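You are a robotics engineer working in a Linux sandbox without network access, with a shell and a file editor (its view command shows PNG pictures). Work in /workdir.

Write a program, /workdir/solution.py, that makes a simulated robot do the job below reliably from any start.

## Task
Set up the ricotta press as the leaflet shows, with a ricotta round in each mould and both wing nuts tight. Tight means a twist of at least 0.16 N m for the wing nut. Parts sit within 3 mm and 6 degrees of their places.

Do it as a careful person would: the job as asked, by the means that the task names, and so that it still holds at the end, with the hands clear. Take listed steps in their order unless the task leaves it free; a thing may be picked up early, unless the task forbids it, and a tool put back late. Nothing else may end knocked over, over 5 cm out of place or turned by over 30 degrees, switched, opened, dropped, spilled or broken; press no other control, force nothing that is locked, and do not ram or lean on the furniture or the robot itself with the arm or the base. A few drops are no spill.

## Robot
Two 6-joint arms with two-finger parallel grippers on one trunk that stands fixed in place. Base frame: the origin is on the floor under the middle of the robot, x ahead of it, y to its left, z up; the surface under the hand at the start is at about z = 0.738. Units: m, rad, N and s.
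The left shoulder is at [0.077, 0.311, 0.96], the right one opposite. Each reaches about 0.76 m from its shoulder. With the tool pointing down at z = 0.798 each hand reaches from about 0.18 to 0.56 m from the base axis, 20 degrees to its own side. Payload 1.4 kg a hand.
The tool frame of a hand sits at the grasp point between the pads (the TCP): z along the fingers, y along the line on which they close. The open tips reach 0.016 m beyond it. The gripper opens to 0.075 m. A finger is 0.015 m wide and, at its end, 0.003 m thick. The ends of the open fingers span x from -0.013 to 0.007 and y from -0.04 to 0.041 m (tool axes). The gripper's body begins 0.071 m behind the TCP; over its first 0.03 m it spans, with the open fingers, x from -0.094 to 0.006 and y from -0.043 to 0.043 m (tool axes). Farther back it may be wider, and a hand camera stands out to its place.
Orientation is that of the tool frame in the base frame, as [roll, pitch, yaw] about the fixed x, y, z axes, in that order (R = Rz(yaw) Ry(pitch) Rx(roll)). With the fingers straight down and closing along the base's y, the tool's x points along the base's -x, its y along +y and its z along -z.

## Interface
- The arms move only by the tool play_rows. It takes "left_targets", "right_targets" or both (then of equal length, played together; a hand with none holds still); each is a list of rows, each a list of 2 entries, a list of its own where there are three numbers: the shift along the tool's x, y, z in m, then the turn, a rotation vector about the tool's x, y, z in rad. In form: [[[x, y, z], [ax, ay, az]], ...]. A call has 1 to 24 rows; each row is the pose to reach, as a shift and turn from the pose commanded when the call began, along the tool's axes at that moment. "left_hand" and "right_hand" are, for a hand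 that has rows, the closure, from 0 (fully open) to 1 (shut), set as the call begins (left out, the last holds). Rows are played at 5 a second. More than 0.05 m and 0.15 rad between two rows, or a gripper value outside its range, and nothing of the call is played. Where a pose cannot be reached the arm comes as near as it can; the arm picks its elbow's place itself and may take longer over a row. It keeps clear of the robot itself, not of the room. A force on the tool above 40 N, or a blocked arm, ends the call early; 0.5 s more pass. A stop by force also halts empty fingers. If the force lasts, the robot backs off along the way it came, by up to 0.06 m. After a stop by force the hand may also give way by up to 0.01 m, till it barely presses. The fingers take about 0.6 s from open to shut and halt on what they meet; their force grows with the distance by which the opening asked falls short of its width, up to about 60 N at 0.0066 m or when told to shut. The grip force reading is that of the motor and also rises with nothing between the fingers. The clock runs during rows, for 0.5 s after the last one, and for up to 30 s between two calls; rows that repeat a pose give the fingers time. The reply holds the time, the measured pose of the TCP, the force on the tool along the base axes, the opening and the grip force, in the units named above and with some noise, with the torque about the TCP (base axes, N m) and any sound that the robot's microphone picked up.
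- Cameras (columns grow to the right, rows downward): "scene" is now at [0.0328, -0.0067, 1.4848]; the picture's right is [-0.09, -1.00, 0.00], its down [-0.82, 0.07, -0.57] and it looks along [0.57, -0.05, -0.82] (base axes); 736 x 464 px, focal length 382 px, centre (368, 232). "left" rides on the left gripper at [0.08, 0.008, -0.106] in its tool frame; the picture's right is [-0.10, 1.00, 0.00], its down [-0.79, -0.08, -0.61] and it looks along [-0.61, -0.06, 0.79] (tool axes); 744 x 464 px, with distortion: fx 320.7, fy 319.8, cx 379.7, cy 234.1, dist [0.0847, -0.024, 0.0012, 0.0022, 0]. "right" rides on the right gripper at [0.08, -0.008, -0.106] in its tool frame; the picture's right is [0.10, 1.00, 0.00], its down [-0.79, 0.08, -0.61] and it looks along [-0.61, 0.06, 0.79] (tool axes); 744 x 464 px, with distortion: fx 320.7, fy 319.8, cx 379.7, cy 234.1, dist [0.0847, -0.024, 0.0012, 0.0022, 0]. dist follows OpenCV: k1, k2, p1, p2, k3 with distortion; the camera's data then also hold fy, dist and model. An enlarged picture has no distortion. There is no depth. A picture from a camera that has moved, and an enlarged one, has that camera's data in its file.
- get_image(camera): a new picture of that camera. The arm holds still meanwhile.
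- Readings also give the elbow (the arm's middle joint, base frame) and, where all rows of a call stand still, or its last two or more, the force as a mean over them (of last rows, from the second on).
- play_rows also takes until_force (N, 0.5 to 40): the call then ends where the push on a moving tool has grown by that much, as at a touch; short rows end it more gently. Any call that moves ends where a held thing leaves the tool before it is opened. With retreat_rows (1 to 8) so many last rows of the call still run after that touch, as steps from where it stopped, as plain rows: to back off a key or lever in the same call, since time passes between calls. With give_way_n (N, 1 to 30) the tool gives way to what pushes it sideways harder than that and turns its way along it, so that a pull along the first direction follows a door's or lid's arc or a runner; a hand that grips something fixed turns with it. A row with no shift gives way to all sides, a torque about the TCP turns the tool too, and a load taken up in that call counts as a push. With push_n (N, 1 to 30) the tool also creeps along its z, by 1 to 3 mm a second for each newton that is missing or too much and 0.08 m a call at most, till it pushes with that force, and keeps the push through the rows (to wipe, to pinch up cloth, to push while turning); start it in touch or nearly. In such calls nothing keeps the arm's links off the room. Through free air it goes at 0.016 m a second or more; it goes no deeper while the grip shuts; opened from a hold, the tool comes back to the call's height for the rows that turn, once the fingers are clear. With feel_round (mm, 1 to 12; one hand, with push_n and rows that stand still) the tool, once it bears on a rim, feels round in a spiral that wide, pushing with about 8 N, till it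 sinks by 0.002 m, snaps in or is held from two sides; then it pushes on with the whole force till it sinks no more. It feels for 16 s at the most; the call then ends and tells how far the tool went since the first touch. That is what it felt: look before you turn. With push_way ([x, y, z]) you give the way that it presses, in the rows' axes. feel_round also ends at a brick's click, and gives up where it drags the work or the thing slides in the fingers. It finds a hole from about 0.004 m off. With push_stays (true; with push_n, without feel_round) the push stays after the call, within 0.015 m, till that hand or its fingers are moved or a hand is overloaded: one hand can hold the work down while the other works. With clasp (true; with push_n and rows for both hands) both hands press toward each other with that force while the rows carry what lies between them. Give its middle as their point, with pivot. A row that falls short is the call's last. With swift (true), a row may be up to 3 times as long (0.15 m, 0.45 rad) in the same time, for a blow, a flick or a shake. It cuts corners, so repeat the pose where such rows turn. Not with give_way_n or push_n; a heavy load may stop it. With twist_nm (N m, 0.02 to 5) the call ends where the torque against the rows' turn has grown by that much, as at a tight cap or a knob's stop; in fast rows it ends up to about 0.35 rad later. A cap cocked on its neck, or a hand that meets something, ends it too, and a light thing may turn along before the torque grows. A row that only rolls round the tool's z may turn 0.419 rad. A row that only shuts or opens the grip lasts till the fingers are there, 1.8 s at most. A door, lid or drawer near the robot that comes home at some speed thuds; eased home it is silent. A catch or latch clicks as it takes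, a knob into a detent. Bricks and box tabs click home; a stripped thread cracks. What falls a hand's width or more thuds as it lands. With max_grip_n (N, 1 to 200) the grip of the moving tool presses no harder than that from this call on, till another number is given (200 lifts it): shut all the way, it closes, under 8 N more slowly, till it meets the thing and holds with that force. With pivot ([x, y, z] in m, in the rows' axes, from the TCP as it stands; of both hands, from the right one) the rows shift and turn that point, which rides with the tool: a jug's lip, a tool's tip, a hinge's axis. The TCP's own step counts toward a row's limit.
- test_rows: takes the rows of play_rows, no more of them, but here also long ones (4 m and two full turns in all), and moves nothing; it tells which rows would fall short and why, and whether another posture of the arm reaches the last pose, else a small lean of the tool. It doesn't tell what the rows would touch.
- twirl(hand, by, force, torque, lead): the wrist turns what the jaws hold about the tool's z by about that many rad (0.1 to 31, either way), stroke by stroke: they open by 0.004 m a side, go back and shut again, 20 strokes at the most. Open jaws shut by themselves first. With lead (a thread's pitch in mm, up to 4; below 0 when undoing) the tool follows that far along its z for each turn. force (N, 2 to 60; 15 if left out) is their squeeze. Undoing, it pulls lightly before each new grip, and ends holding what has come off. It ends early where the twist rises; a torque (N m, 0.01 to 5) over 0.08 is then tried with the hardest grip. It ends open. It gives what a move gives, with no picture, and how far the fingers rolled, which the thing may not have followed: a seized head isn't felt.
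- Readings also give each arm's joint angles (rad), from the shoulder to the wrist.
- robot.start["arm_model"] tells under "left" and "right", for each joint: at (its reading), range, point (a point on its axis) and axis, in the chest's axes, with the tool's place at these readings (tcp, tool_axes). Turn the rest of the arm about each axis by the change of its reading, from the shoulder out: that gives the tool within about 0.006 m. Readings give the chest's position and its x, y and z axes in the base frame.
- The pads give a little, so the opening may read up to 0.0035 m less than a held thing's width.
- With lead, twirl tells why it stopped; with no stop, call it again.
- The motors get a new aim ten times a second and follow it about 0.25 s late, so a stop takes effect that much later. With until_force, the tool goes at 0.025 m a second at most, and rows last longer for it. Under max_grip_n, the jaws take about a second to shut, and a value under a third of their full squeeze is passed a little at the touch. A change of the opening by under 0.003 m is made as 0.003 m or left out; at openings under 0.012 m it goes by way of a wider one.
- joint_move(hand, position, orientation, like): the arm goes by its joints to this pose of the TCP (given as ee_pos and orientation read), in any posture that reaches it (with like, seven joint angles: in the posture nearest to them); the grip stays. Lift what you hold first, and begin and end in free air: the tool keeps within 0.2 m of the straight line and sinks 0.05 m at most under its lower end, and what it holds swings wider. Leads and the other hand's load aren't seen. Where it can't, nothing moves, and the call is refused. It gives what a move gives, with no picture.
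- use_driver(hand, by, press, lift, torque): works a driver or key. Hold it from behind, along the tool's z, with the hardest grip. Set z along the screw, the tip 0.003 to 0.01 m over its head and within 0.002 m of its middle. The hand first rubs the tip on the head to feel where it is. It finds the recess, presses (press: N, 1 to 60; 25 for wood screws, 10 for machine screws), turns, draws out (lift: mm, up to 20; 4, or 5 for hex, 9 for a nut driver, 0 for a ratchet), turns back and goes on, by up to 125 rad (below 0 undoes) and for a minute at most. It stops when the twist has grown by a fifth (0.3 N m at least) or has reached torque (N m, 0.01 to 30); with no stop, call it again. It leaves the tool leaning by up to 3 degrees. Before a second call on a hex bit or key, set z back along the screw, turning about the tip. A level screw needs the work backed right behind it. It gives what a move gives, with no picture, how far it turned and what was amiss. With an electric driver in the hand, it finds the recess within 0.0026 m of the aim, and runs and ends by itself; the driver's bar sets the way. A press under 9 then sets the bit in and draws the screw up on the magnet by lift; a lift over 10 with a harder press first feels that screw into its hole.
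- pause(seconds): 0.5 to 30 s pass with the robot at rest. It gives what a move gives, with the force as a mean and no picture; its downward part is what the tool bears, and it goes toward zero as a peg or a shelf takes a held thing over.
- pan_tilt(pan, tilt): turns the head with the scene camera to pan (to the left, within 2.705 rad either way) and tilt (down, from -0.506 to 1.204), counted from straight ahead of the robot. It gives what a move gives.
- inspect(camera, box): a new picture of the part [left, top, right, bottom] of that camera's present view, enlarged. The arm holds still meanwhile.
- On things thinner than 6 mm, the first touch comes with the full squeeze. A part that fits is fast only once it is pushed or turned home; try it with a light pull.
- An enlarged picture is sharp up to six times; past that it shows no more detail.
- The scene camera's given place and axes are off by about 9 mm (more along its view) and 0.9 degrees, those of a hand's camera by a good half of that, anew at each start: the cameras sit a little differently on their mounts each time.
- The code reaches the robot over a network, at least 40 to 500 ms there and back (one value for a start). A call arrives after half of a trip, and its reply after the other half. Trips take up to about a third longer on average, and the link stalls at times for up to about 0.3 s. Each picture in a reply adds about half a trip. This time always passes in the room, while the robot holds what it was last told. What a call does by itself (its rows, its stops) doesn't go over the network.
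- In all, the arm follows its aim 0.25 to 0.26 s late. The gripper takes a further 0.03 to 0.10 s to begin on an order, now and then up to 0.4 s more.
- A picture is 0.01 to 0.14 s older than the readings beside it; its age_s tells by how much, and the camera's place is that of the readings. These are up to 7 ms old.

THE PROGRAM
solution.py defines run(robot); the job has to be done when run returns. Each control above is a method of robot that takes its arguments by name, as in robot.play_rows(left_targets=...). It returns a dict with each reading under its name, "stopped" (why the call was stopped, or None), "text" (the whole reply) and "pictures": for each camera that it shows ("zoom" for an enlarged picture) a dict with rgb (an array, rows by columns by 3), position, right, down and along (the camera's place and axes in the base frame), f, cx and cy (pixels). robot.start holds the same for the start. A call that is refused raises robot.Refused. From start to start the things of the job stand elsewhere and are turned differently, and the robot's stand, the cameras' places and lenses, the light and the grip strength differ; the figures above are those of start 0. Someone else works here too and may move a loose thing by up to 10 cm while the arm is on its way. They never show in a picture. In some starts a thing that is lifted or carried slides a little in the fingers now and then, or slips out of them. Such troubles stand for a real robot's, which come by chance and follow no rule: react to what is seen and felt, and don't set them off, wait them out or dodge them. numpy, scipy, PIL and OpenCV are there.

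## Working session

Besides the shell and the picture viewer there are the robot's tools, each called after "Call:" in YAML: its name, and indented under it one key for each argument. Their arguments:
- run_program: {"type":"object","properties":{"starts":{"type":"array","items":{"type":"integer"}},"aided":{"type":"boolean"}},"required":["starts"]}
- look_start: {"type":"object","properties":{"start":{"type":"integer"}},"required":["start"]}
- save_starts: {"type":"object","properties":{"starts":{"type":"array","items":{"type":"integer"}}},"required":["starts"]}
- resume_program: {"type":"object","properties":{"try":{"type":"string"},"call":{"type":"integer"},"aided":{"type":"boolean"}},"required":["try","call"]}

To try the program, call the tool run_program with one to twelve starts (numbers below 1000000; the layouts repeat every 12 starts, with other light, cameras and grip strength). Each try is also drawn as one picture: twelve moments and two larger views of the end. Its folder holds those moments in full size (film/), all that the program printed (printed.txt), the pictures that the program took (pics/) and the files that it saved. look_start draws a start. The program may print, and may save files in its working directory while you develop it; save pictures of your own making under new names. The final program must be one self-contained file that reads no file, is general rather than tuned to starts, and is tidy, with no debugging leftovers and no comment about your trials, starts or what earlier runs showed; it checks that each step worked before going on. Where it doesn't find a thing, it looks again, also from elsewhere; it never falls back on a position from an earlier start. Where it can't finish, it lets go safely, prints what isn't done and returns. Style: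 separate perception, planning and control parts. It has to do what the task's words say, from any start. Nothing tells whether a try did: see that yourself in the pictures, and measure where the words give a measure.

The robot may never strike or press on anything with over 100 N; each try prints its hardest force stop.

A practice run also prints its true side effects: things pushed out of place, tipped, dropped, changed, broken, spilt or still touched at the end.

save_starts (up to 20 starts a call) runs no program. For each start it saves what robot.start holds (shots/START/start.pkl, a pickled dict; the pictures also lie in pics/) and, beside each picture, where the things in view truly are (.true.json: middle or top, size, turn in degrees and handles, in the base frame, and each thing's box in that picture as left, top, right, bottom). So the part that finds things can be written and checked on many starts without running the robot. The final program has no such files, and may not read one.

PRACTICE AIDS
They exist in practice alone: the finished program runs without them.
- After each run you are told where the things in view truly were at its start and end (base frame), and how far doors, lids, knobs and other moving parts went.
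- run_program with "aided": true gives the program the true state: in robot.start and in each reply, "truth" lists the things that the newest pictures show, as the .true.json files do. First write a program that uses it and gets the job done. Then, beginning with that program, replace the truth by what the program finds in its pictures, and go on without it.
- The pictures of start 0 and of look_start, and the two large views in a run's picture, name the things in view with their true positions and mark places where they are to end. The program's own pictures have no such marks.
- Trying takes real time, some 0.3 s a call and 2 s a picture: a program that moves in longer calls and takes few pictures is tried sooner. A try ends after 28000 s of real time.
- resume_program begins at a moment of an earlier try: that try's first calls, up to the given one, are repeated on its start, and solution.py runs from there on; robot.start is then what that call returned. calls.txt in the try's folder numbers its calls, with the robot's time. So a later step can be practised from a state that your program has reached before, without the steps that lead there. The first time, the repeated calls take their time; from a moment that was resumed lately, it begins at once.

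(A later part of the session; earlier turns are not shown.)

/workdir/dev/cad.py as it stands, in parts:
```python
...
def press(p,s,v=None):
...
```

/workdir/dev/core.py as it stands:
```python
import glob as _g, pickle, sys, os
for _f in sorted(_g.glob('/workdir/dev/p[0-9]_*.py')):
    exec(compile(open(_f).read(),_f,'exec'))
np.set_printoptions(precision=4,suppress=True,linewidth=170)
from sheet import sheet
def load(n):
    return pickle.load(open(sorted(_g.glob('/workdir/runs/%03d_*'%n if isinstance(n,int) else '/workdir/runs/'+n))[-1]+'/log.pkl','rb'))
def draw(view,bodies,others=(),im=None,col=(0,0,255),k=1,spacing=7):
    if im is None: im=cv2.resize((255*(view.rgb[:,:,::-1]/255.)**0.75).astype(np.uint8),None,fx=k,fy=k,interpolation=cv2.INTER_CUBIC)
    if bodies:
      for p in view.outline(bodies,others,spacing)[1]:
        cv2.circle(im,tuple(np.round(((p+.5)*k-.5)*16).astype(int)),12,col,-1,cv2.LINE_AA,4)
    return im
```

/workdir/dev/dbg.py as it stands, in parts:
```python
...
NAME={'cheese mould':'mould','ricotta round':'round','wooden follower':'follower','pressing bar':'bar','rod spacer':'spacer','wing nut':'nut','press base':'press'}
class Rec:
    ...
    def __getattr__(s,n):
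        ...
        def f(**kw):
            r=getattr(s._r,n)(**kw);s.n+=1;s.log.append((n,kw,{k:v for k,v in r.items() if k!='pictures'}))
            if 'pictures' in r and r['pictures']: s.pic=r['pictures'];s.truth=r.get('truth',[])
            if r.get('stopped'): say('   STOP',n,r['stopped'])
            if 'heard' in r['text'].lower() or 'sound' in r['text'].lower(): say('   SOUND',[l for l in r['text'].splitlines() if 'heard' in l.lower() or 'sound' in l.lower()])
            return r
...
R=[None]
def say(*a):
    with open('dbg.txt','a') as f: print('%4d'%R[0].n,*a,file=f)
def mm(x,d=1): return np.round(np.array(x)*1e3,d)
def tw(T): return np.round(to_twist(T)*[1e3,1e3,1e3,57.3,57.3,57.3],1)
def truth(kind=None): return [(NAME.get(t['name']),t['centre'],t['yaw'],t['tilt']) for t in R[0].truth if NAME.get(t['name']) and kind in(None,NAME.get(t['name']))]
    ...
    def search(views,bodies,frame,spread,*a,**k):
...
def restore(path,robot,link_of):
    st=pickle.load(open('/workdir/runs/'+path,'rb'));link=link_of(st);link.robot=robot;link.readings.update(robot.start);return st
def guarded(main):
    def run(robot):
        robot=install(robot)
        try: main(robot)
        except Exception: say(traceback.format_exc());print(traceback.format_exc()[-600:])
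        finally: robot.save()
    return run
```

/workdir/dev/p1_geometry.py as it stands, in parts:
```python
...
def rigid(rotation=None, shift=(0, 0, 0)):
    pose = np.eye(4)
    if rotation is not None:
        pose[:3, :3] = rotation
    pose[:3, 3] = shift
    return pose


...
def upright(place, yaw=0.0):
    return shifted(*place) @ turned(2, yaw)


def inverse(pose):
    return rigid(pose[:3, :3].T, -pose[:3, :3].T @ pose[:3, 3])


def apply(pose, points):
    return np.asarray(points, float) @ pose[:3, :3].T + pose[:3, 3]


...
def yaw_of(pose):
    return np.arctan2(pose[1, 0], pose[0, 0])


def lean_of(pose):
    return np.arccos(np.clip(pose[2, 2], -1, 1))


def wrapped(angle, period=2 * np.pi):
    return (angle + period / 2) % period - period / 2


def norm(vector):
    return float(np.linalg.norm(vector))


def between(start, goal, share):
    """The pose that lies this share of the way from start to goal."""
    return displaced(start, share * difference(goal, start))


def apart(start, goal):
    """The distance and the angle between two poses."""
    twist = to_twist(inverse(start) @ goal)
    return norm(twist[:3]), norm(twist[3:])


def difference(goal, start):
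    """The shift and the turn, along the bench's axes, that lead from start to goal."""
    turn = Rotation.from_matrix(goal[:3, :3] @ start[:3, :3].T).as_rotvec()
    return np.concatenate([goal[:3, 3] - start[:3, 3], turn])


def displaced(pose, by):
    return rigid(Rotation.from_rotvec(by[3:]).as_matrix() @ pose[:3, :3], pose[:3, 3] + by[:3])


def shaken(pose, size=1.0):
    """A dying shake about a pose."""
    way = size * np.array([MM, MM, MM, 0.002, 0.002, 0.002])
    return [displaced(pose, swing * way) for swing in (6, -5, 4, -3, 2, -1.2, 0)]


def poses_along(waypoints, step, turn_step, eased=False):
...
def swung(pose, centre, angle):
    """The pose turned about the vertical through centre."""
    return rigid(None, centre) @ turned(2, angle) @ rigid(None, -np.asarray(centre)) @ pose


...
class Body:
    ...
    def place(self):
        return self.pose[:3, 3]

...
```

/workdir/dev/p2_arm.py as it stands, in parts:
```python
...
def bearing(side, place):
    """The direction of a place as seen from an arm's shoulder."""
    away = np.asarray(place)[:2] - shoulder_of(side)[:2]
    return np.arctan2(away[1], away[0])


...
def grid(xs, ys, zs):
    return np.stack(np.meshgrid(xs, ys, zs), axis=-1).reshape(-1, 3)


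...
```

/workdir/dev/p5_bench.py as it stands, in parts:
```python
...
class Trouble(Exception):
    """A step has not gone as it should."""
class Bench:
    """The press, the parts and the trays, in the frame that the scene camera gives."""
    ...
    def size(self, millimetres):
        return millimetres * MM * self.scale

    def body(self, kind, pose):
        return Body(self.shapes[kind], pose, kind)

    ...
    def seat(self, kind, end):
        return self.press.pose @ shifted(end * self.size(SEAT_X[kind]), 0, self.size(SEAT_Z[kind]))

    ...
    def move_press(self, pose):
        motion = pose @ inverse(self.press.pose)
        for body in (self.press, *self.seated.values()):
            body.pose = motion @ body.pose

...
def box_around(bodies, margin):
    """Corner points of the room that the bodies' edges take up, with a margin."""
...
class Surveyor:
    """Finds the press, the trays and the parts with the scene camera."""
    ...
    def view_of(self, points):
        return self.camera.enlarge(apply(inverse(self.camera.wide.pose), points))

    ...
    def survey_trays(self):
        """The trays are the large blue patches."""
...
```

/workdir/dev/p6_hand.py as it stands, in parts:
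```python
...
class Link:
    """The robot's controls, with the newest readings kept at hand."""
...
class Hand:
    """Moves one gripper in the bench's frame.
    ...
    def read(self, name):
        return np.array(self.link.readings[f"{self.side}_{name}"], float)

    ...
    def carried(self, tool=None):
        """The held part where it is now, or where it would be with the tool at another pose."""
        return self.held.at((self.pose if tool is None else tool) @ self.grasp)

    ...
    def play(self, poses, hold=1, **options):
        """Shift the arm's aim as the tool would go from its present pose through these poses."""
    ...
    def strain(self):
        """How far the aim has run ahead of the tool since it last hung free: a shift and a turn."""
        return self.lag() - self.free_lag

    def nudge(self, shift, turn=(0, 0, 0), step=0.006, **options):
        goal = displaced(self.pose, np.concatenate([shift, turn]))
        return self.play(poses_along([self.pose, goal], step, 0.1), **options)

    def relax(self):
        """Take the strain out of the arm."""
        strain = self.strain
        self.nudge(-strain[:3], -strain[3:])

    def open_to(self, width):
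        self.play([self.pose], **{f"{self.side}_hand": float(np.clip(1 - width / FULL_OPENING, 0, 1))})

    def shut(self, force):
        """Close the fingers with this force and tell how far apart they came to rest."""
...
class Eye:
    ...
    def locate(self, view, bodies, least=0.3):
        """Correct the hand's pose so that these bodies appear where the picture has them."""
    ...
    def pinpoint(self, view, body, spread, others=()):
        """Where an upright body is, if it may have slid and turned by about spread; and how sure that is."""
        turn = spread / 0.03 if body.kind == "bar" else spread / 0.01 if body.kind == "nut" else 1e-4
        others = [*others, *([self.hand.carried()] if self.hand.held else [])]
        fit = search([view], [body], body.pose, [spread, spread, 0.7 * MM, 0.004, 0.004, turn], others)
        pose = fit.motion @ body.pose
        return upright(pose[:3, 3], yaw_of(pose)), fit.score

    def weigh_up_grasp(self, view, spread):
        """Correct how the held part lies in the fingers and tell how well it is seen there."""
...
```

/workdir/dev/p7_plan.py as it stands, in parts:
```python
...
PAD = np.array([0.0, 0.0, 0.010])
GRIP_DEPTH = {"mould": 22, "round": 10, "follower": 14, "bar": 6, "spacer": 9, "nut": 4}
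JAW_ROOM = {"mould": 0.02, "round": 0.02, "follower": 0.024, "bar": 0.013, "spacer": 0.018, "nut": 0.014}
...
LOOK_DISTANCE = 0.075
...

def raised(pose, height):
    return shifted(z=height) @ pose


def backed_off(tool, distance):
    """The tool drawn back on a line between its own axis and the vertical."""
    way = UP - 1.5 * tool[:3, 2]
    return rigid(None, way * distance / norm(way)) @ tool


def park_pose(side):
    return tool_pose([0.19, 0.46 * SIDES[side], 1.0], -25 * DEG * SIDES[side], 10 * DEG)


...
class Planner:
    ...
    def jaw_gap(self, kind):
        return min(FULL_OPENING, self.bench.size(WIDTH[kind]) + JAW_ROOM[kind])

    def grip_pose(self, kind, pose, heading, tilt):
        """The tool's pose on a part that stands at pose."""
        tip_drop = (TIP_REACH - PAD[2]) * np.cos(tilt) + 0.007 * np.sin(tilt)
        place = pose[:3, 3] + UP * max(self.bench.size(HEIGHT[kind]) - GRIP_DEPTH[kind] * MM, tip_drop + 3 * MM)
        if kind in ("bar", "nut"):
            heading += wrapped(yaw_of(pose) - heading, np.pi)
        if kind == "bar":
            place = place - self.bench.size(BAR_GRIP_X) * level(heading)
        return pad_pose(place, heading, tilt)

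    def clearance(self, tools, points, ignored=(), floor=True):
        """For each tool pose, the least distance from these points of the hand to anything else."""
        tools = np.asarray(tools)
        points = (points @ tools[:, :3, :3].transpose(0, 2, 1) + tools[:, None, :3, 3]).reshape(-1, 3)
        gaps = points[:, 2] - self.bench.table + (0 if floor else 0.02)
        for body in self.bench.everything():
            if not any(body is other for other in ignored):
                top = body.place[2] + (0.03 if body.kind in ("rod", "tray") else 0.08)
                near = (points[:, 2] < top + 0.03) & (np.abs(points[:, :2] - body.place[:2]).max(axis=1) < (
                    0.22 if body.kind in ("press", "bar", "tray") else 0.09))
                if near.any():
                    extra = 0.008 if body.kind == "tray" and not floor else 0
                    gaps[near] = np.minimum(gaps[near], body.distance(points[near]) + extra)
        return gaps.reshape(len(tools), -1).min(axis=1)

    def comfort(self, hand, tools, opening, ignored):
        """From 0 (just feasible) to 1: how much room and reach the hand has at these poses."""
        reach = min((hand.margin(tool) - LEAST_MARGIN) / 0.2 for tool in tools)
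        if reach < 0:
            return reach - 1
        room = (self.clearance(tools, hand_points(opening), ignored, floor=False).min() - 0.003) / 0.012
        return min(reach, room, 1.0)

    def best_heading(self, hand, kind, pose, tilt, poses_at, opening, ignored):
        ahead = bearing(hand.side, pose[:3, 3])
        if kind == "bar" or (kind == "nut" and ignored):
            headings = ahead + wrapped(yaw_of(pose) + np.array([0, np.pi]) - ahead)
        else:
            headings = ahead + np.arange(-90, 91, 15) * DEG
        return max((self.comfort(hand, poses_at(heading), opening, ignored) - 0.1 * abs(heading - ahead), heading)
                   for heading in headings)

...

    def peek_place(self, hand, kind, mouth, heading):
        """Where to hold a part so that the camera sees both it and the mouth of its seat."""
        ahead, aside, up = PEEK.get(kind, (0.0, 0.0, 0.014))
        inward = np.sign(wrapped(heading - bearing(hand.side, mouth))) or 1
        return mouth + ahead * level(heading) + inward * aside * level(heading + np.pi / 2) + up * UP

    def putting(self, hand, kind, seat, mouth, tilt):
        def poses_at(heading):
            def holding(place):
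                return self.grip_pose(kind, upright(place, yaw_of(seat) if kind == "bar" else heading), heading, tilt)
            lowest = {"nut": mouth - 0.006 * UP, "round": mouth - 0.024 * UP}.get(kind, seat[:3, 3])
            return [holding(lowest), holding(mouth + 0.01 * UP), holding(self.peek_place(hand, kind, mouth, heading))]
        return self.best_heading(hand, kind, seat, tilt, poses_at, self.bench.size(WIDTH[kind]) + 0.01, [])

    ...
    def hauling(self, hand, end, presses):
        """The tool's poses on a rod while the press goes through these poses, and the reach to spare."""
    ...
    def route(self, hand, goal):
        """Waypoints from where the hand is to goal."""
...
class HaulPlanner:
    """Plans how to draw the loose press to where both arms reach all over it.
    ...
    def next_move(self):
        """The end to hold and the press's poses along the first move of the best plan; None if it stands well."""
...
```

```bash
cd /workdir/dev; python3 - <<'E'
s=open('p7_plan.py').read()
s=s.replace('"spacer": 9, "nut": 4}','"spacer": 7, "nut": 4}')
s=s.replace("if not any(body is other for other in ignored):","if body not in ignored and body.kind not in ignored:")
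a=s.index('    def best_heading(');b=s.index('    def peek_place(')
s=s[:a]+'''    def best_heading(self, hand, pose, lengthwise, poses_at, opening, ignored):
        ahead = bearing(hand.side, pose[:3, 3])
        if lengthwise:
            headings = ahead + wrapped(yaw_of(pose) + np.array([0, np.pi]) - ahead)
        else:
            headings = ahead + np.arange(-90, 91, 15) * DEG
        return max((self.comfort(hand, poses_at(heading), opening, ignored) - 0.1 * abs(heading - ahead), heading)
                   for heading in headings)

    def taking(self, hand, part, tilt):
        def poses_at(heading):
            tool = self.grip_pose(part.kind, part.pose, heading, tilt)
            return [tool, backed_off(tool, 0.03), backed_off(tool, LOOK_DISTANCE), raised(tool, 0.03)]
        return self.best_heading(hand, part.pose, part.kind in ("bar", "nut"), poses_at, self.jaw_gap(part.kind), [part])

'''+s[b:]
s=s.replace('''        return self.best_heading(hand, kind, seat, tilt, poses_at, self.bench.size(WIDTH[kind]) + 0.01, [])''','''        beneath = {"round": ["mould"], "spacer": ["bar", "rod"], "nut": ["rod"]}.get(kind, [])
        return self.best_heading(hand, seat, kind == "bar", poses_at, self.jaw_gap(kind), beneath)''')
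s=s.replace('''        tip_drop = (TIP_REACH - PAD[2]) * np.cos(tilt) + 0.007 * np.sin(tilt)
''','').replace("tip_drop + 3 * MM","tip_drop(tilt) + 3 * MM")
s=s.replace('''def raised(pose''','''def tip_drop(tilt):
    """How far the fingertips reach below the middle of the pads."""
    return (TIP_REACH - PAD[2]) * np.cos(tilt) + 0.007 * np.sin(tilt)


def raised(pose''')
open('p7_plan.py','w').write(s)
E
cat > p8_skills.py <<'E'

# ----------------------------------------------------------------------------
# Control: what one arm does with the help of its camera
# ----------------------------------------------------------------------------
GRIP_FORCE = {"mould": 14, "round": 4, "follower": 25, "bar": 45, "spacer": 25, "nut": 30, "rod": 60}
PAD_GIVE = 0.9 * MM
BLOCKED_STRAIN = 8 * MM


class Worker:
    """One arm with its camera."""

    def __init__(self, link, side, bench, planner):
        self.bench, self.planner = bench, planner
        self.hand = Hand(link, side)
        self.eye = Eye(self.hand, bench, link.robot.start["pictures"][side])

    def travel(self, goal):
        hand = self.hand
        hand.go(self.planner.route(hand, goal), 0.025 if hand.held else 0.032)
        hand.settle(goal, 5 * MM, tries=1)

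    def park(self):
        goal = park_pose(self.hand.side)
        if apart(self.hand.pose, goal)[0] > 0.03:
            self.hand.go(self.planner.route(self.hand, goal))

    def sight_press(self):
        """Find where the hand is from the press with all that is on it."""
        assembly = self.bench.assembly()
        if not self.eye.locate(self.eye.view_of(box_around(assembly, 0.01 + self.hand.doubt[0])), assembly):
            raise Trouble("the press is not where it was")

    def sight(self, part):
        """Find a loose part from where the hand is, among its neighbours."""
        hand, eye, bench = self.hand, self.eye, self.bench
        others = [body for body in bench.loose if body is not part]
        group = [part] + [body for body in others if norm(body.place - part.place) < 0.14]
        view = eye.view_of(box_around([part], 0.03 + 2 * hand.doubt[0]))
        if not eye.locate(view, group, least=0.25):
            raise Trouble(f"the {part.kind} and its neighbours are not where they were")
        pose, score = eye.pinpoint(view, part, 0.005, others)
        if score < 0.35:
            raise Trouble(f"the {part.kind} is not where it was")
        part.pose = pose

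    def close_in(self, goal):
        """Cover the last stretch to a grip without a shake."""
        hand = self.hand
        hand.go([between(hand.pose, goal, 1 - 0.004 / max(apart(hand.pose, goal)[0], 0.004))], 0.008)
        for _ in range(2):
            if apart(hand.pose, goal)[0] > MM:
                hand.go([goal], 0.004)

    def take(self, part, grasp):
        """Grip a loose part; tells the width between the fingers."""
        hand, bench = self.hand, self.bench

        def tool():
            return self.planner.grip_pose(part.kind, part.pose, grasp.heading, grasp.tilt)

        hand.open_to(self.planner.jaw_gap(part.kind))
        self.travel(backed_off(tool(), LOOK_DISTANCE))
        self.sight(part)
        hand.settle(backed_off(tool(), GRIP_DEPTH[part.kind] * MM + 0.02))
        self.sight(part)
        self.close_in(tool())
        grasp_in_tool = inverse(hand.pose) @ part.pose
        width = hand.shut(GRIP_FORCE[part.kind]) + PAD_GIVE
        if abs(width - bench.size(WIDTH[part.kind])) > 1.5 * MM + (0.02 + 2 * bench.scale_doubt) * width:
            raise Trouble(f"the fingers did not close on the {part.kind}")
        bench.loose.remove(part)
        hand.held, hand.grasp = part, grasp_in_tool
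        hand.grasp[1, 3] = 0
        return width

    def lift(self):
        hand = self.hand
        hand.go([raised(hand.pose, 0.03)], 0.008)
        self.check_grasp(self.eye.view_of(box_around([hand.carried()], 0.008)), 2.5 * MM)

    def check_grasp(self, view, spread):
        if self.eye.weigh_up_grasp(view, spread) < 0.3:
            raise Trouble(f"the {self.hand.held.kind} is not seen in the fingers")

    def tool_for(self, place, heading=None):
        """The tool's pose that has the held part upright at place, turned as little as may be or to a heading."""
        hand = self.hand
        now = hand.carried().pose
        axis = np.cross(now[:3, 2], UP)
        part = rigid(Rotation.from_rotvec(axis * lean_of(now) / (norm(axis) + 1e-12)).as_matrix() @ now[:3, :3], place)
        tool = part @ inverse(hand.grasp)
        if heading is not None:
            tool = swung(tool, place, heading - yaw_of(tool @ FINGERS_DOWN))
        if hand.held.kind == "bar":
            tool = swung(tool, place, wrapped(yaw_of(self.bench.press.pose) - yaw_of(tool @ hand.grasp), np.pi))
        return tool

    def put(self, end, heading):
        """Bring the held part into its seat and let go of it."""
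        hand, bench, kind = self.hand, self.bench, self.hand.held.kind

        def peek():
            return self.tool_for(self.planner.peek_place(hand, kind, bench.mouth(kind, end), heading), heading)

        self.travel(raised(peek(), 0.008))
        self.sight_press()
        for _ in range(5):
            hand.settle(peek())
            self.sight_seat(end)
            mouth = bench.mouth(kind, end)
            hand.settle(self.tool_for(mouth + 0.008 * UP), 0.8 * MM, lever=0.15 if kind == "bar" else 0.04)
            if self.lower_into(end, mouth):
                return self.release(end)
            hand.relax()
            hand.nudge((mouth[2] + 0.012 - hand.carried().place[2]) * UP)
        raise Trouble(f"the {kind} does not go into its seat")

    def sight_seat(self, end):
        """Look closely at the held part and the seat under it."""
        hand, eye, bench, kind = self.hand, self.eye, self.bench, self.hand.held.kind
        mouth = bench.mouth(kind, end)
        if kind == "bar":
            points = box_around([bench.rod(each) for each in ENDS], 0.012)
        else:
            points = mouth + grid([-1, 1], [-1, 1], [-1, 0]) * (bench.size(WIDTH[kind]) / 2 + 0.012)
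        view = eye.view_of(np.vstack([points, box_around([hand.carried()], 0.004)]))
        self.check_grasp(view, 1.5 * MM)
        if not eye.locate(view, bench.assembly()):
            raise Trouble("the press is not where it was")

    def lower_into(self, end, mouth):
        """Lower the held part until it is home or sticks; tells whether it is home."""
        hand, kind = self.hand, self.hand.held.kind
        home = self.bench.seat(kind, end)[2, 3] + (0.008 if kind == "bar" else 0.003)
        lowest = home - 0.016
        if kind == "round":
            tips = apply(hand.pose, PAD)[2] - tip_drop(lean_of(hand.pose @ FINGERS_DOWN))
            lowest = mouth[2] + 0.003 - (tips - hand.carried().place[2])
            home = lowest + 0.004
        elif kind == "nut":
            home = mouth[2] - 0.0035
        for _ in range(3):
            self.sink(mouth, lowest)
            if hand.carried().place[2] < home:
                return True
            hand.play(shaken(hand.pose, 0.7))
        return False

    def sink(self, mouth, lowest):
        """Steer the held part down to the mouth, then let it slide on until it is stopped."""
        hand = self.hand
        while hand.strain[2] > -BLOCKED_STRAIN:
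            foot = hand.carried().place[2]
            if foot < lowest + 0.5 * MM:
                break
            step = min(2.5 * MM if foot > mouth[2] - 0.008 else 0.006, foot - lowest + 0.5 * MM)
            if foot > mouth[2] + MM:
                hand.go([self.tool_for([*mouth[:2], foot - step])], 0.004)
            elif hand.nudge(-step * UP, step=0.003):
                break

    def release(self, end):
        hand, bench, part = self.hand, self.bench, self.hand.carried()
        hand.relax()
        hand.open_to(self.planner.jaw_gap(part.kind))
        if part.kind == "round":
            part.pose = upright(bench.seated["mould", end].place + bench.size(SEAT_Z["round"] - SEAT_Z["mould"]) * UP)
        hand.held, part.pose = None, upright(part.place, yaw_of(part.pose))
        hand.go([backed_off(hand.pose, GRIP_DEPTH[part.kind] * MM + 0.025)], 0.012)
        self.sight_press()
        view = self.eye.view_of(box_around([part], 0.01))
        fit = search([view], [part], part.pose, [0.0015, 0.0015, 0.002, 0.03, 0.03, 0.05], bench.assembly())
        part.pose = fit.motion @ part.pose
        bench.seated[part.kind, end] = part

    def haul(self, end, presses):
        """Take the press by a rod and draw it through these poses."""
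        hand, bench = self.hand, self.bench
        tools = self.planner.hauling(hand, end, presses)[0]
        hand.open_to(0.055)
        self.travel(backed_off(tools[0], 0.09))
        self.sight_press()
        hand.settle(backed_off(tools[0], 0.06), 3 * MM)
        self.close_in(tools[0])
        if not 0.004 < hand.shut(GRIP_FORCE["rod"]) < 0.011:
            raise Trouble("the fingers did not close on the rod")
        foot = hand.place[2]
        while hand.place[2] < foot + 0.004 and hand.strain[2] < 0.04:
            hand.nudge(0.008 * UP)
        start = hand.pose
        path = [displaced(start, difference(tool, tools[0])) for tool in tools]
        hand.play(poses_along(path, 0.008, 0.05))
        for _ in range(2):
            miss = (path[-1][:3, 3] - hand.place) * [1, 1, 0]
            if norm(miss) > 0.004 and norm(hand.strain[:2]) < 0.04:
                hand.nudge(miss * min(1.0, 0.02 / norm(miss)))
        hand.nudge(-hand.strain[2] * UP)
        hand.relax()
        hand.open_to(0.055)
        bench.move_press(presses[-1])
        hand.go([backed_off(hand.pose, 0.075)], 0.015)
E
cat > p9_job.py <<'E'

# ----------------------------------------------------------------------------
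# The job
# ----------------------------------------------------------------------------
ORDER = ("mould", "round", "follower", "bar", "spacer", "nut")


class Job:
    def __init__(self, robot):
        self.link, self.bench = Link(robot), Bench()
        self.planner = Planner(self.bench)
        self.workers = [Worker(self.link, side, self.bench, self.planner) for side in SIDES]
        self.surveyor = None

    def start_up(self):
        for worker in self.workers:
            goal = park_pose(worker.hand.side)
            worker.hand.go([goal])
            worker.hand.settle(goal, tries=1)
            worker.eye.calibrate()
        self.surveyor = Surveyor(self.link, self.bench)
        self.survey()

    def survey(self):
        for worker in self.workers:
            worker.park()
        self.surveyor.survey_press()
        self.surveyor.survey_trays()
        self.surveyor.survey_parts()

    def bring_press_near(self):
        for _ in range(7):
            move = HaulPlanner(self.bench).next_move()
            if move is None:
                return
            worker = max(self.workers, key=lambda each: self.planner.hauling(each.hand, *move)[1])
            worker.haul(*move)
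            worker.park()
            self.surveyor.survey_press()

    def open_seats(self, kind):
        return [end for end in ([0] if kind == "bar" else ENDS) if (kind, end) not in self.bench.seated]

    def choose(self, kind):
        """The worker, the part, the seat and the grasp to go on with, so that the next part has a good way too."""
        bench, options = self.bench, {}
        parts, ends = [body for body in bench.loose if body.kind == kind], self.open_seats(kind)
        if not parts:
            raise Trouble(f"no {kind} is to be seen")
        for part in parts:
            for end in ends:
                grasps = [(self.planner.grasp(worker.hand, part, bench.seat(kind, end), bench.mouth(kind, end)), worker)
                          for worker in self.workers]
                options[part, end] = max(grasps, key=lambda entry: entry[0].worth)

        def merit(pair):
            worths = [options[other][0].worth for other in options
                      if other == pair or (other[0] is not pair[0] and other[1] != pair[1])]
            return min(worths), -options[pair][0].worth

        part, end = max(options, key=merit)
        return options[part, end][1], part, end, options[part, end][0]

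    def install(self, kind):
        worker, part, end, grasp = self.choose(kind)
        for other in self.workers:
            if other is not worker:
                other.park()
        width = worker.take(part, grasp)
        if kind == "mould" and self.bench.scale_doubt > 0.01:
            self.rescale(width / (WIDTH[kind] * MM), worker.hand)
        worker.lift()
        worker.put(end, grasp.onward)

    def rescale(self, scale, hand):
        """Take the parts' size from the width of a gripped one."""
        eye, factor = self.surveyor.eye, scale / self.bench.scale
        self.bench.rescale(scale, eye)
        self.bench.scale_doubt = 0.005
        hand.held.shape = self.bench.shapes[hand.held.kind]
        for worker in self.workers:
            worker.hand.offset += (factor - 1) * (worker.hand.place - eye)
            worker.hand.doubt = np.maximum(worker.hand.doubt, [0.005, DEG])
E
cat >> dbg.py <<'E'
def trace(cls,*names):
    for name in names:
        def wrap(f,name=name):
            def g(s,*a,**k):
                h=getattr(s,'hand',s if isinstance(s,Hand) else None)
                if name in LOUD: say('>>',name,*[x for x in a if isinstance(x,(str,int))])
                r=f(s,*a,**k)
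                if name in AFTER: AFTER[name](s,a,r)
                return r
            return g
        setattr(cls,name,wrap(getattr(cls,name)))
def rel(s,kind,end):
    b=s.bench;P=inverse(b.press.pose)@b.seated[kind,end].pose;return mm(P[:3,3]/b.scale),round(lean_of(P)/DEG,1)
def true_rel():
    T=[t for t in R[0].truth if t['name']=='press base']
    if not T: return ''
    p=T[0];s=p['size'][0]/.24;P=inverse(upright([*p['centre'][:2],p['foot_top_z'][0]],p['yaw']*DEG))
    return [(NAME[t['name']],mm(apply(P,[*t['centre'][:2],t['foot_top_z'][0]])/s,0).tolist(),t['tilt']) for t in R[0].truth if NAME.get(t['name'],'press')!='press' and t['foot_top_z'][0]>p['foot_top_z'][0]+.015]
LOUD={'take','put','haul','install','release','screw','recover'}
AFTER=dict(
 settle=lambda s,a,r: say('   settle',mm(difference(a[0],s.pose)[:3]),np.round(difference(a[0],s.pose)[3:]/DEG,1)),
 close_in=lambda s,a,r: say('   close_in',mm(difference(a[0],s.hand.pose)[:3]),'strain',mm(s.hand.strain[:3])),
 take=lambda s,a,r: say('   took',a[0].kind,'width',mm(r),'expected',mm(s.bench.size(WIDTH[a[0].kind])),'true',[mm(t['size'][1]) for t in R[0].truth if NAME.get(t['name'])==a[0].kind][:1],'grasp',tw(s.hand.grasp)),
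 sink=lambda s,a,r: say('   sink foot-mouth',mm(s.hand.carried().place-a[0]),'z/s',mm((s.hand.carried().place[2]-s.bench.press.place[2])/s.bench.scale),'strain',mm(s.hand.strain[:3]),'F',s.hand.read('force')),
 release=lambda s,a,r: say('   seated',list(s.bench.seated)[-1],rel(s,*list(s.bench.seated)[-1]),'true',true_rel()[-3:]),
 choose=lambda s,a,r: say('   choose',r[0].hand.side,mm(r[1].place,0),r[2],np.round(np.degrees([r[3].heading,r[3].tilt,r[3].onward])),round(r[3].worth,2)),
 survey_press=lambda s,a,r: say('   press',mm(s.bench.press.place,0),round(yaw_of(s.bench.press.pose)/DEG),'scale %.3f'%s.bench.scale,truth('press')),
 survey_parts=lambda s,a,r: say('   parts',[b.kind[0] for b in s.bench.loose],len(s.bench.trays)),
 haul=lambda s,a,r: say('   hauled',s.hand.side,mm(a[1][0][:2,3],0),'->',mm(a[1][-1][:2,3],0),round(yaw_of(a[1][-1])/DEG)),
 calibrate=lambda s,a,r: say('   calibrate',r,tw(s.correction)),
)
for cls in (Hand,Worker,Job,Surveyor,Eye): trace(cls,*[n for n in set(AFTER)|LOUD if n in vars(cls)])
def checkpoint(job,name):
    pickle.dump(job,open('ck_%d_%s.pkl'%(R[0].n+getattr(job,'n0',0),name),'wb'))
def resume_job(path,robot):
    job=restore(path,robot,lambda j:j.link);job.n0=int(path.split('ck_')[1].split('_')[0]);return job
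E
cd ..; cat > solution.py <<'E'
import sys; sys.path.insert(0,'/workdir/dev')
from dbg import *
def run(robot): guarded(main)(robot)
def main(robot):
    job=Job(robot);job.start_up();job.bring_press_near();job.survey();checkpoint(job,'near')
    for kind in ORDER:
        while job.open_seats(kind):
            job.install(kind);checkpoint(job,kind)
E
```

```text
(no output)
```

Call:
run_program:
  starts: [3,5]
  aided: true

```text
start 3: the program ran to its end; ended at 384 s after 191 calls; force stops 0; side effects: rp curd is still touched; picture: runs/013_start3/film.png
truly, at the start (base frame, m): press base middle [0.453, 0.01, 0.836], turned 71.0 degrees; cheese mould middle [0.581, 0.341, 0.778], turned -103.0 degrees; ricotta round middle [0.491, 0.362, 0.77], turned -103.0 degrees; wooden follower middle [0.401, 0.382, 0.773], turned -103.0 degrees; rod spacer middle [0.474, -0.283, 0.757], turned -102.0 degrees; cheese mould middle [0.562, 0.254, 0.778], turned -103.0 degrees; ricotta round middle [0.471, 0.274, 0.77], turned -103.0 degrees; wooden follower middle [0.381, 0.295, 0.773], turned -103.0 degrees; rod spacer middle [0.542, -0.298, 0.757], turned -102.0 degrees; pressing bar middle [0.451, -0.214, 0.755], turned -12.0 degrees; wing nut middle [0.401, -0.267, 0.758], turned -102.0 degrees; wing nut middle [0.334, -0.252, 0.758], turned -102.0 degrees; press bar tray middle [0.444, -0.247, 0.748], turned -102.0 degrees; curd tray middle [0.481, 0.318, 0.748], turned -103.0 degrees
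truly, at the end (base frame, m): press base middle [0.364, 0.037, 0.836], turned 100.0 degrees; cheese mould middle [0.363, -0.006, 0.802], turned 164.0 degrees; ricotta round middle [0.363, -0.006, 0.798], turned 176.0 degrees; wooden follower middle [0.401, 0.382, 0.773], turned -103.0 degrees; rod spacer middle [0.474, -0.283, 0.757], turned -102.0 degrees; cheese mould middle [0.349, 0.078, 0.802], turned -149.0 degrees; ricotta round middle [0.465, 0.275, 0.783], turned -103.0 degrees; wooden follower middle [0.381, 0.295, 0.773], turned -103.0 degrees; rod spacer middle [0.542, -0.298, 0.757], turned -102.0 degrees; pressing bar middle [0.451, -0.214, 0.755], turned -12.0 degrees; wing nut middle [0.401, -0.267, 0.758], turned -102.0 degrees; wing nut middle [0.334, -0.252, 0.758], turned -102.0 degrees; curd tray middle [0.481, 0.318, 0.748], turned -103.0 degrees; leaflet middle [0.749, -0.01, 0.875], turned -95.0 degrees; press bar tray middle [0.444, -0.247, 0.748], turned -102.0 degrees
stall
    worker.put(end, grasp.onward)
    ~~~~~~~~~~^^^^^^^^^^^^^^^^^^^
  File "/workdir/dev/dbg.py", line 58, in g
    r=f(s,*a,**k)
  File "/workdir/dev/p8_skills.py", line 106, in put
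    self.travel(raised(peek(), 0.008))
    ~~~~~~~~~~~^^^^^^^^^^^^^^^^^^^^^^^
  File "/workdir/dev/p8_skills.py", line 20, in travel
    hand.go(self.planner.route(hand, goal), 0.025 if hand.held else 0.032)
            ~~~~~~~~~~~~~~~~~~^^^^^^^^^^^^
  File "/workdir/dev/p7_plan.py", line 157, in route
    raise Trouble(f"the {hand.side} hand finds no free way")
core.Trouble: the left hand finds no free way

start 5: the program ran to its end; ended at 924 s after 524 calls; force stops 0; side effects: none; picture: runs/013_start5/film.png
truly, at the start (base frame, m): press base middle [0.471, 0.001, 0.816], turned 20.0 degrees; cheese mould middle [0.628, 0.295, 0.765], turned -90.0 degrees; ricotta round middle [0.536, 0.295, 0.757], turned -90.0 degrees; wooden follower middle [0.445, 0.294, 0.76], turned -90.0 degrees; rod spacer middle [0.502, -0.299, 0.746], turned -90.0 degrees; cheese mould middle [0.628, 0.196, 0.765], turned -90.0 degrees; ricotta round middle [0.536, 0.196, 0.757], turned -90.0 degrees; wooden follower middle [0.445, 0.196, 0.76], turned -90.0 degrees; rod spacer middle [0.567, -0.298, 0.746], turned -90.0 degrees; pressing bar middle [0.466, -0.237, 0.744], turned 0.0 degrees; wing nut middle [0.432, -0.299, 0.747], turned -90.0 degrees; wing nut middle [0.367, -0.299, 0.747], turned -90.0 degrees; press bar tray middle [0.467, -0.27, 0.738], turned -90.0 degrees; curd tray middle [0.536, 0.245, 0.738], turned -90.0 degrees
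truly, at the end (base frame, m): press base middle [0.38, 0.006, 0.816], turned 91.0 degrees; cheese mould middle [0.371, 0.044, 0.786], turned -67.0 degrees; wooden follower middle [0.372, 0.043, 0.827], turned -128.0 degrees; rod spacer middle [0.371, 0.103, 0.876], turned -38.0 degrees; cheese mould middle [0.374, -0.033, 0.786], turned -140.0 degrees; ricotta round middle [0.373, 0.044, 0.782], turned -131.0 degrees; wooden follower middle [0.374, -0.032, 0.827], turned -166.0 degrees; rod spacer middle [0.375, -0.09, 0.876], turned -58.0 degrees; pressing bar middle [0.372, 0.007, 0.859], turned 91.0 degrees; wing nut middle [0.375, -0.09, 0.904], turned 140.0 degrees; wing nut middle [0.371, 0.102, 0.904], turned -118.0 degrees; press bar tray middle [0.467, -0.27, 0.738], turned -90.0 degrees; curd tray middle [0.536, 0.245, 0.738], turned -90.0 degrees; leaflet middle [0.809, -0.069, 0.865], turned -95.0 degrees
```

```bash
cd /workdir/runs; cat 013_start3/dbg.txt | cut -c1-220
```

```text
   2    settle [-0.2  0.4  0.1] [ 0.1 -0.3 -0. ]
   3    calibrate True [-4.  -0.   1.9  0.1  0.2  0.2]
   5    settle [0.9 0.3 1.4] [ 0.1 -0.5 -0. ]
   6    calibrate True [-3.2  4.8  2.2 -0.   0.1  0.2]
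   9    press [466.  10. 741.] 72 scale 1.077 [('press', [0.453, 0.01, 0.836], 71.0, 0)]
  13    parts ['m', 'm', 'r', 'r', 'b', 'f', 'f', 's', 's', 'n', 'n'] 2
  13 >> haul -1
  16    settle [-0.6  1.2 -2.2] [-0.4  0.6  0.1]
  17    fit locate         press    3 sc 0.58 n 442 cost  1.5 [-14.3  10.7   1.9] [ 0.4 -1.6  1.2]
  18    settle [-0.5  0.1  2.7] [ 0.4 -0.   0. ]
  20    close_in [ 0.5 -0.1  0.1] strain [-0.8 -1.4 -7.6]
  32    hauled right [466.  10.] -> [450.   0.] 67
  34    press [448.  -0. 741.] 66 scale 1.077 [('press', [0.436, -0.001, 0.836], 66.0, 0)]
  34 >> haul 1
  37    settle [ 0.5 -0.7 -0.8] [0.  0.2 0.1]
  38    fit locate         press    3 sc 0.55 n 597 cost  1.4 [-14.1  -4.6   0.1] [-0.9  0.3  2.2]
  39    settle [-0.2  0.5  0.6] [-0.2 -0.  -0. ]
  41    close_in [0.2 0.1 0.8] strain [-0.8  0.7 -6.4]
  54    hauled left [448.  -0.] -> [382.  10.] 96
  56    press [374.  32. 741.] 101 scale 1.077 [('press', [0.364, 0.037, 0.836], 100.0, 0)]
  57    press [374.  32. 741.] 101 scale 1.077 [('press', [0.364, 0.037, 0.836], 100.0, 0)]
  61    parts ['m', 'm', 'r', 'r', 'b', 'f', 'f', 's', 's', 'n', 'n'] 2
  61 >> install mould
  61    choose left [602. 346. 745.] -1 [ 35.  30. -59.] 0.89
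  61 >> take
  64    settle [ 0.8 -0.5  1.1] [ 0.  -0.1  0.1]
  65    fit locate         mould    4 sc 0.50 n 512 cost  1.2 [ 5.4 -5.1  2.2] [-0.1 -1.4 -0.9]
  65    fit pinpoint       mould    1 sc 0.64 n 321 cost  4.7 [-2.1 -0.7  1.3] [ 0.  -0.2 -0. ]
  66    settle [-1.4  0.1 -0.7] [ 0.1  0.3 -0.1]
  67    fit locate         mould    4 sc 0.57 n 585 cost  0.0 [-0.3 -0.3  0.1] [-0.1 -0.   0. ]
  67    fit pinpoint       mould    1 sc 0.60 n 347 cost  0.4 [-0.1 -0.   0.1] [ 0.1 -0.1 -0. ]
  70    close_in [-0.6 -0.4  0.7] strain [ 2.5  2.1 -3.8]
  72    took mould width 62.8 expected 62.5 true [np.float64(62.0)] grasp [  21.5    0.    46.    45.1 -144.1  -12.1]
  74    fit weigh_up_grasp mould    1 sc 0.50 n 393 cost  0.5 [-0.5 -0.7 -0.9] [ 0.3 -0.5 -0.1]
  74 >> put -1
  77    settle [ 3.8 -3.7  1.5] [-1.  -0.9  0. ]
  78    fit locate         press    3 sc 0.55 n 247 cost  3.0 [-7.7  3.6 -0.9] [-0.4  3.   0.1]
  79    settle [0.1 1.5 0.5] [ 0.2  0.2 -0.2]
  80    fit weigh_up_grasp mould    1 sc 0.55 n 411 cost  0.4 [-0.2  0.1 -0.8] [ 0.6  0.3 -0. ]
  80    fit locate         press    3 sc 0.59 n 402 cost  0.4 [-0.3  0.7 -0.3] [ 0.4 -0.2  0.4]
  84    settle [-0.4  0.7  0.7] [-0.1 -0.1 -0.1]
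  89    sink foot-mouth [ 0.9 -1.   2.9] z/s 38.1 strain [-2.  2. -8.] F [-0.7  0.  -0.7]
  92    sink foot-mouth [ 1.  -0.9 -1.1] z/s 34.5 strain [-2.1  2.2 -9.1] F [0.3 1.  0.4]
  96    sink foot-mouth [ 0.6  0.2 -8.4] z/s 27.8 strain [ -1.7   1.  -12.8] F [-3.2  2.2  3. ]
  96 >> release -1
 100    fit locate         press    3 sc 0.42 n 374 cost  0.2 [0.9 0.5 0.8] [ 0.2  0.4 -0.1]
 101    fit release        mould    1 sc 0.65 n 400 cost  1.0 [ 0.1 -1.2  0.1] [-0.9 -0.6  0. ]
 101    seated ('mould', -1) (array([-41. ,  -0.4,  27.8]), np.float64(1.1)) true [('mould', [-41.0, 7.0, 26.0], 0)]
 101 >> install mould
 101    choose left [587. 258. 741.] 1 [ -5.  15. -51.] 0.87
 101 >> take
 104    settle [-3.5  4.6 -3.3] [1.3 1.  0.1]
 105    fit locate         mould    3 sc 0.60 n 231 cost  1.6 [ 1.1 -3.3 -0.1] [ 0.1 -2.  -0. ]
 105    fit pinpoint       mould    1 sc 0.60 n 231 cost  0.0 [0. 0. 0.] [ 0. -0. -0.]
 107    settle [ 1.2 -0.   2.2] [-0.1 -0.4  0.1]
 108    fit locate         mould    3 sc 0.56 n 312 cost  0.5 [ 0.5 -1.   0.3] [-0.2 -0.4 -0.8]
 108    fit pinpoint       mould    1 sc 0.60 n 282 cost  0.2 [-0.3  0.1  0.2] [0.1 0.  0. ]
 111    close_in [ 0.9 -0.1  1.4] strain [-2.9  0.3 -8.7]
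 113    took mould width 62.3 expected 62.8 true [np.float64(62.0)] grasp [   9.9    0.    50.4   -6.6 -164.9    1. ]
 115    fit weigh_up_grasp mould    1 sc 0.58 n 396 cost  0.1 [-0.2  0.1  0.5] [-0. -0.  0.]
 115 >> put 1
 118    settle [ 0.2 -0.9 -2.9] [-0.2  0.2 -0.1]
 119    fit locate         press    4 sc 0.54 n 331 cost  1.5 [ 2.3  5.8 -1.3] [0.2 1.4 0.9]
 120    settle [ 0.9 -0.7  0.3] [-0.2 -0.1  0.1]
 121    fit weigh_up_grasp mould    1 sc 0.61 n 366 cost  0.6 [-0.6 -0.2 -0. ] [-0.1  0.1 -0.1]
 121    fit locate         press    4 sc 0.57 n 374 cost  0.2 [-0.  -0.9 -1. ] [-0.2  0.   0.2]
 123    settle [-0.4  0.5  1. ] [-0.1  0.1  0.1]
 132    sink foot-mouth [-0.3 -0.  -8.6] z/s 27.6 strain [ -1.5  -0.1 -10.4] F [-0.6  0.9  5. ]
 132 >> release 1
 136    fit locate         press    4 sc 0.40 n 581 cost  0.2 [1.  1.8 1.3] [ 0.1 -0.   0.2]
 137    fit release        mould    1 sc 0.65 n 369 cost  0.5 [ 0.4 -0.  -1.2] [-0.2 -0.3 -0. ]
 137    seated ('mould', 1) (array([39.9, -0.1, 26.5]), np.float64(0.4)) true [('mould', [-41.0, 7.0, 26.0], 0), ('mould', [40.0, 7.0, 26.0], 0)]
 137 >> install round
 137    choose left [512. 366. 741.] -1 [  8.  15. -74.] 0.97
 137 >> take
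 141    settle [-1.8  0.3  0.3] [ 0.5  0.2 -0.1]
 142    fit locate         round    4 sc 0.70 n 276 cost  0.9 [ 1.9 -4.2 -0.4] [ 0.2 -1.4  0. ]
 142    fit pinpoint       round    1 sc 0.72 n 141 cost  0.5 [-0.3 -0.1  0.5] [ 0.  0. -0.]
 143    settle [ 0.   0.5 -0.5] [-0.1  0.1  0.1]
 144    fit locate         round    4 sc 0.63 n 272 cost  0.1 [ 0.7 -1.   0.7] [-0.1 -0.1 -0.2]
 144    fit pinpoint       round    1 sc 0.62 n 161 cost  0.1 [-0.1 -0.   0.1] [ 0.1 -0.   0. ]
 147    close_in [ 2.1 -0.1  2.4] strain [-2.6 -1.5 -5.3]
 149    took round width 52.9 expected 52.6 true [np.float64(52.0)] grasp [   6.8    0.    44.6   12.  -165.    -1.6]
 151    fit weigh_up_grasp round    1 sc 0.58 n 239 cost  0.1 [ 0.6  0.1 -0.3] [ 0.2 -0.2 -0. ]
 151 >> put -1
 154    settle [ 0.4 -1.9 -0.8] [-0.4 -0.3 -0.2]
 155    fit locate         press    5 sc 0.58 n 336 cost  1.4 [-6.   6.4  0.5] [ 0.5  1.7 -0.5]
 158    settle [ 0.1  1.4 -1.1] [-0.   0.1  0.1]
 159    fit weigh_up_grasp round    1 sc 0.62 n 183 cost  0.1 [-0.1  0.  -0.2] [-0.1  0.1  0. ]
 159    fit locate         press    5 sc 0.58 n 526 cost  0.3 [-0.4 -0.2 -0.6] [0.1 0.2 0.5]
 161    settle [ 0.4  0.4 -0.9] [ 0.  -0.1  0. ]
 173    sink foot-mouth [ -0.9   0.7 -25.4] z/s 64.3 strain [-0.1  1.6 -5. ] F [ 0.4 -0.7  0.3]
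 173 >> release -1
 177    fit locate         press    5 sc 0.53 n 459 cost  0.4 [ 0.7  1.2 -0.6] [-0.3 -0.6  0.1]
 178    fit release        round    1 sc 0.65 n 102 cost  2.2 [-1.   1.2  2.1] [-0.4 -0.  -0. ]
 178    seated ('round', -1) (array([-39.7,   0.2,  32.2]), np.float64(0.4)) true [('mould', [-39.0, 8.0, 26.0], 0), ('round', [-39.0, 8.0, 30.0], 0), ('mould', [40.0, 7.0, 26.0], 0)]
 178 >> install round
 178    choose left [493. 277. 741.] 1 [ -3.   0. -36.] 1.1
 178 >> take
 181    settle [-0.7 -0.2  0.5] [ 0.   0.2 -0.1]
 182    fit locate         round    3 sc 0.64 n 164 cost  0.6 [ 0.3 -2.6  0.5] [ 0.3 -0.9 -0.7]
 182    fit pinpoint       round    1 sc 0.64 n 136 cost  0.4 [-0.1  0.1  0.2] [0.1 0.1 0. ]
 183    settle [ 1.4  0.3 -0.2] [ 0.2 -0.3 -0.1]
 184    fit locate         round    3 sc 0.59 n 198 cost  0.1 [ 0.6 -0.9  0. ] [ 0.1  0.  -0.1]
 184    fit pinpoint       round    1 sc 0.64 n 144 cost  0.1 [-0.1  0.   0.1] [0.  0.1 0. ]
 187    close_in [-0.3  0.   0.9] strain [-4.2  0.4 -6.5]
 189    took round width 52.3 expected 52.6 true [np.float64(52.0)] grasp [   0.4    0.    46.7   -4.7 -179.9    0. ]
 191    fit weigh_up_grasp round    1 sc 0.60 n 249 cost  0.3 [ 0.2 -0.7 -0.3] [-0.2  0.1  0. ]
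 191 >> put 1
 191 Traceback (most recent call last):
  File "/workdir/dev/dbg.py", line 48, in run
    try: main(robot)
         ~~~~^^^^^^^
  File "solution.py", line 8, in main
    job.install(kind);checkpoint(job,kind)
    ~~~~~~~~~~~^^^^^^
  File "/workdir/dev/dbg.py", line 58, in g
    r=f(s,*a,**k)
  File "/workdir/dev/p9_job.py", line 73, in install
    worker.put(end, grasp.onward)
    ~~~~~~~~~~^^^^^^^^^^^^^^^^^^^
  File "/workdir/dev/dbg.py", line 58, in g
    r=f(s,*a,**k)
  File "/workdir/dev/p8_skills.py", line 106, in put
    self.travel(raised(peek(), 0.008))
    ~~~~~~~~~~~^^^^^^^^^^^^^^^^^^^^^^^
  File "/workdir/dev/p8_skills.py", line 20, in travel
    hand.go(self.planner.route(hand, goal), 0.025 if hand.held else 0.032)
            ~~~~~~~~~~~~~~~~~~^^^^^^^^^^^^
  File "/workdir/dev/p7_plan.py", line 157, in route
    raise Trouble(f"the {hand.side} hand finds no free way")
core.Trouble: the left hand finds no free way
```

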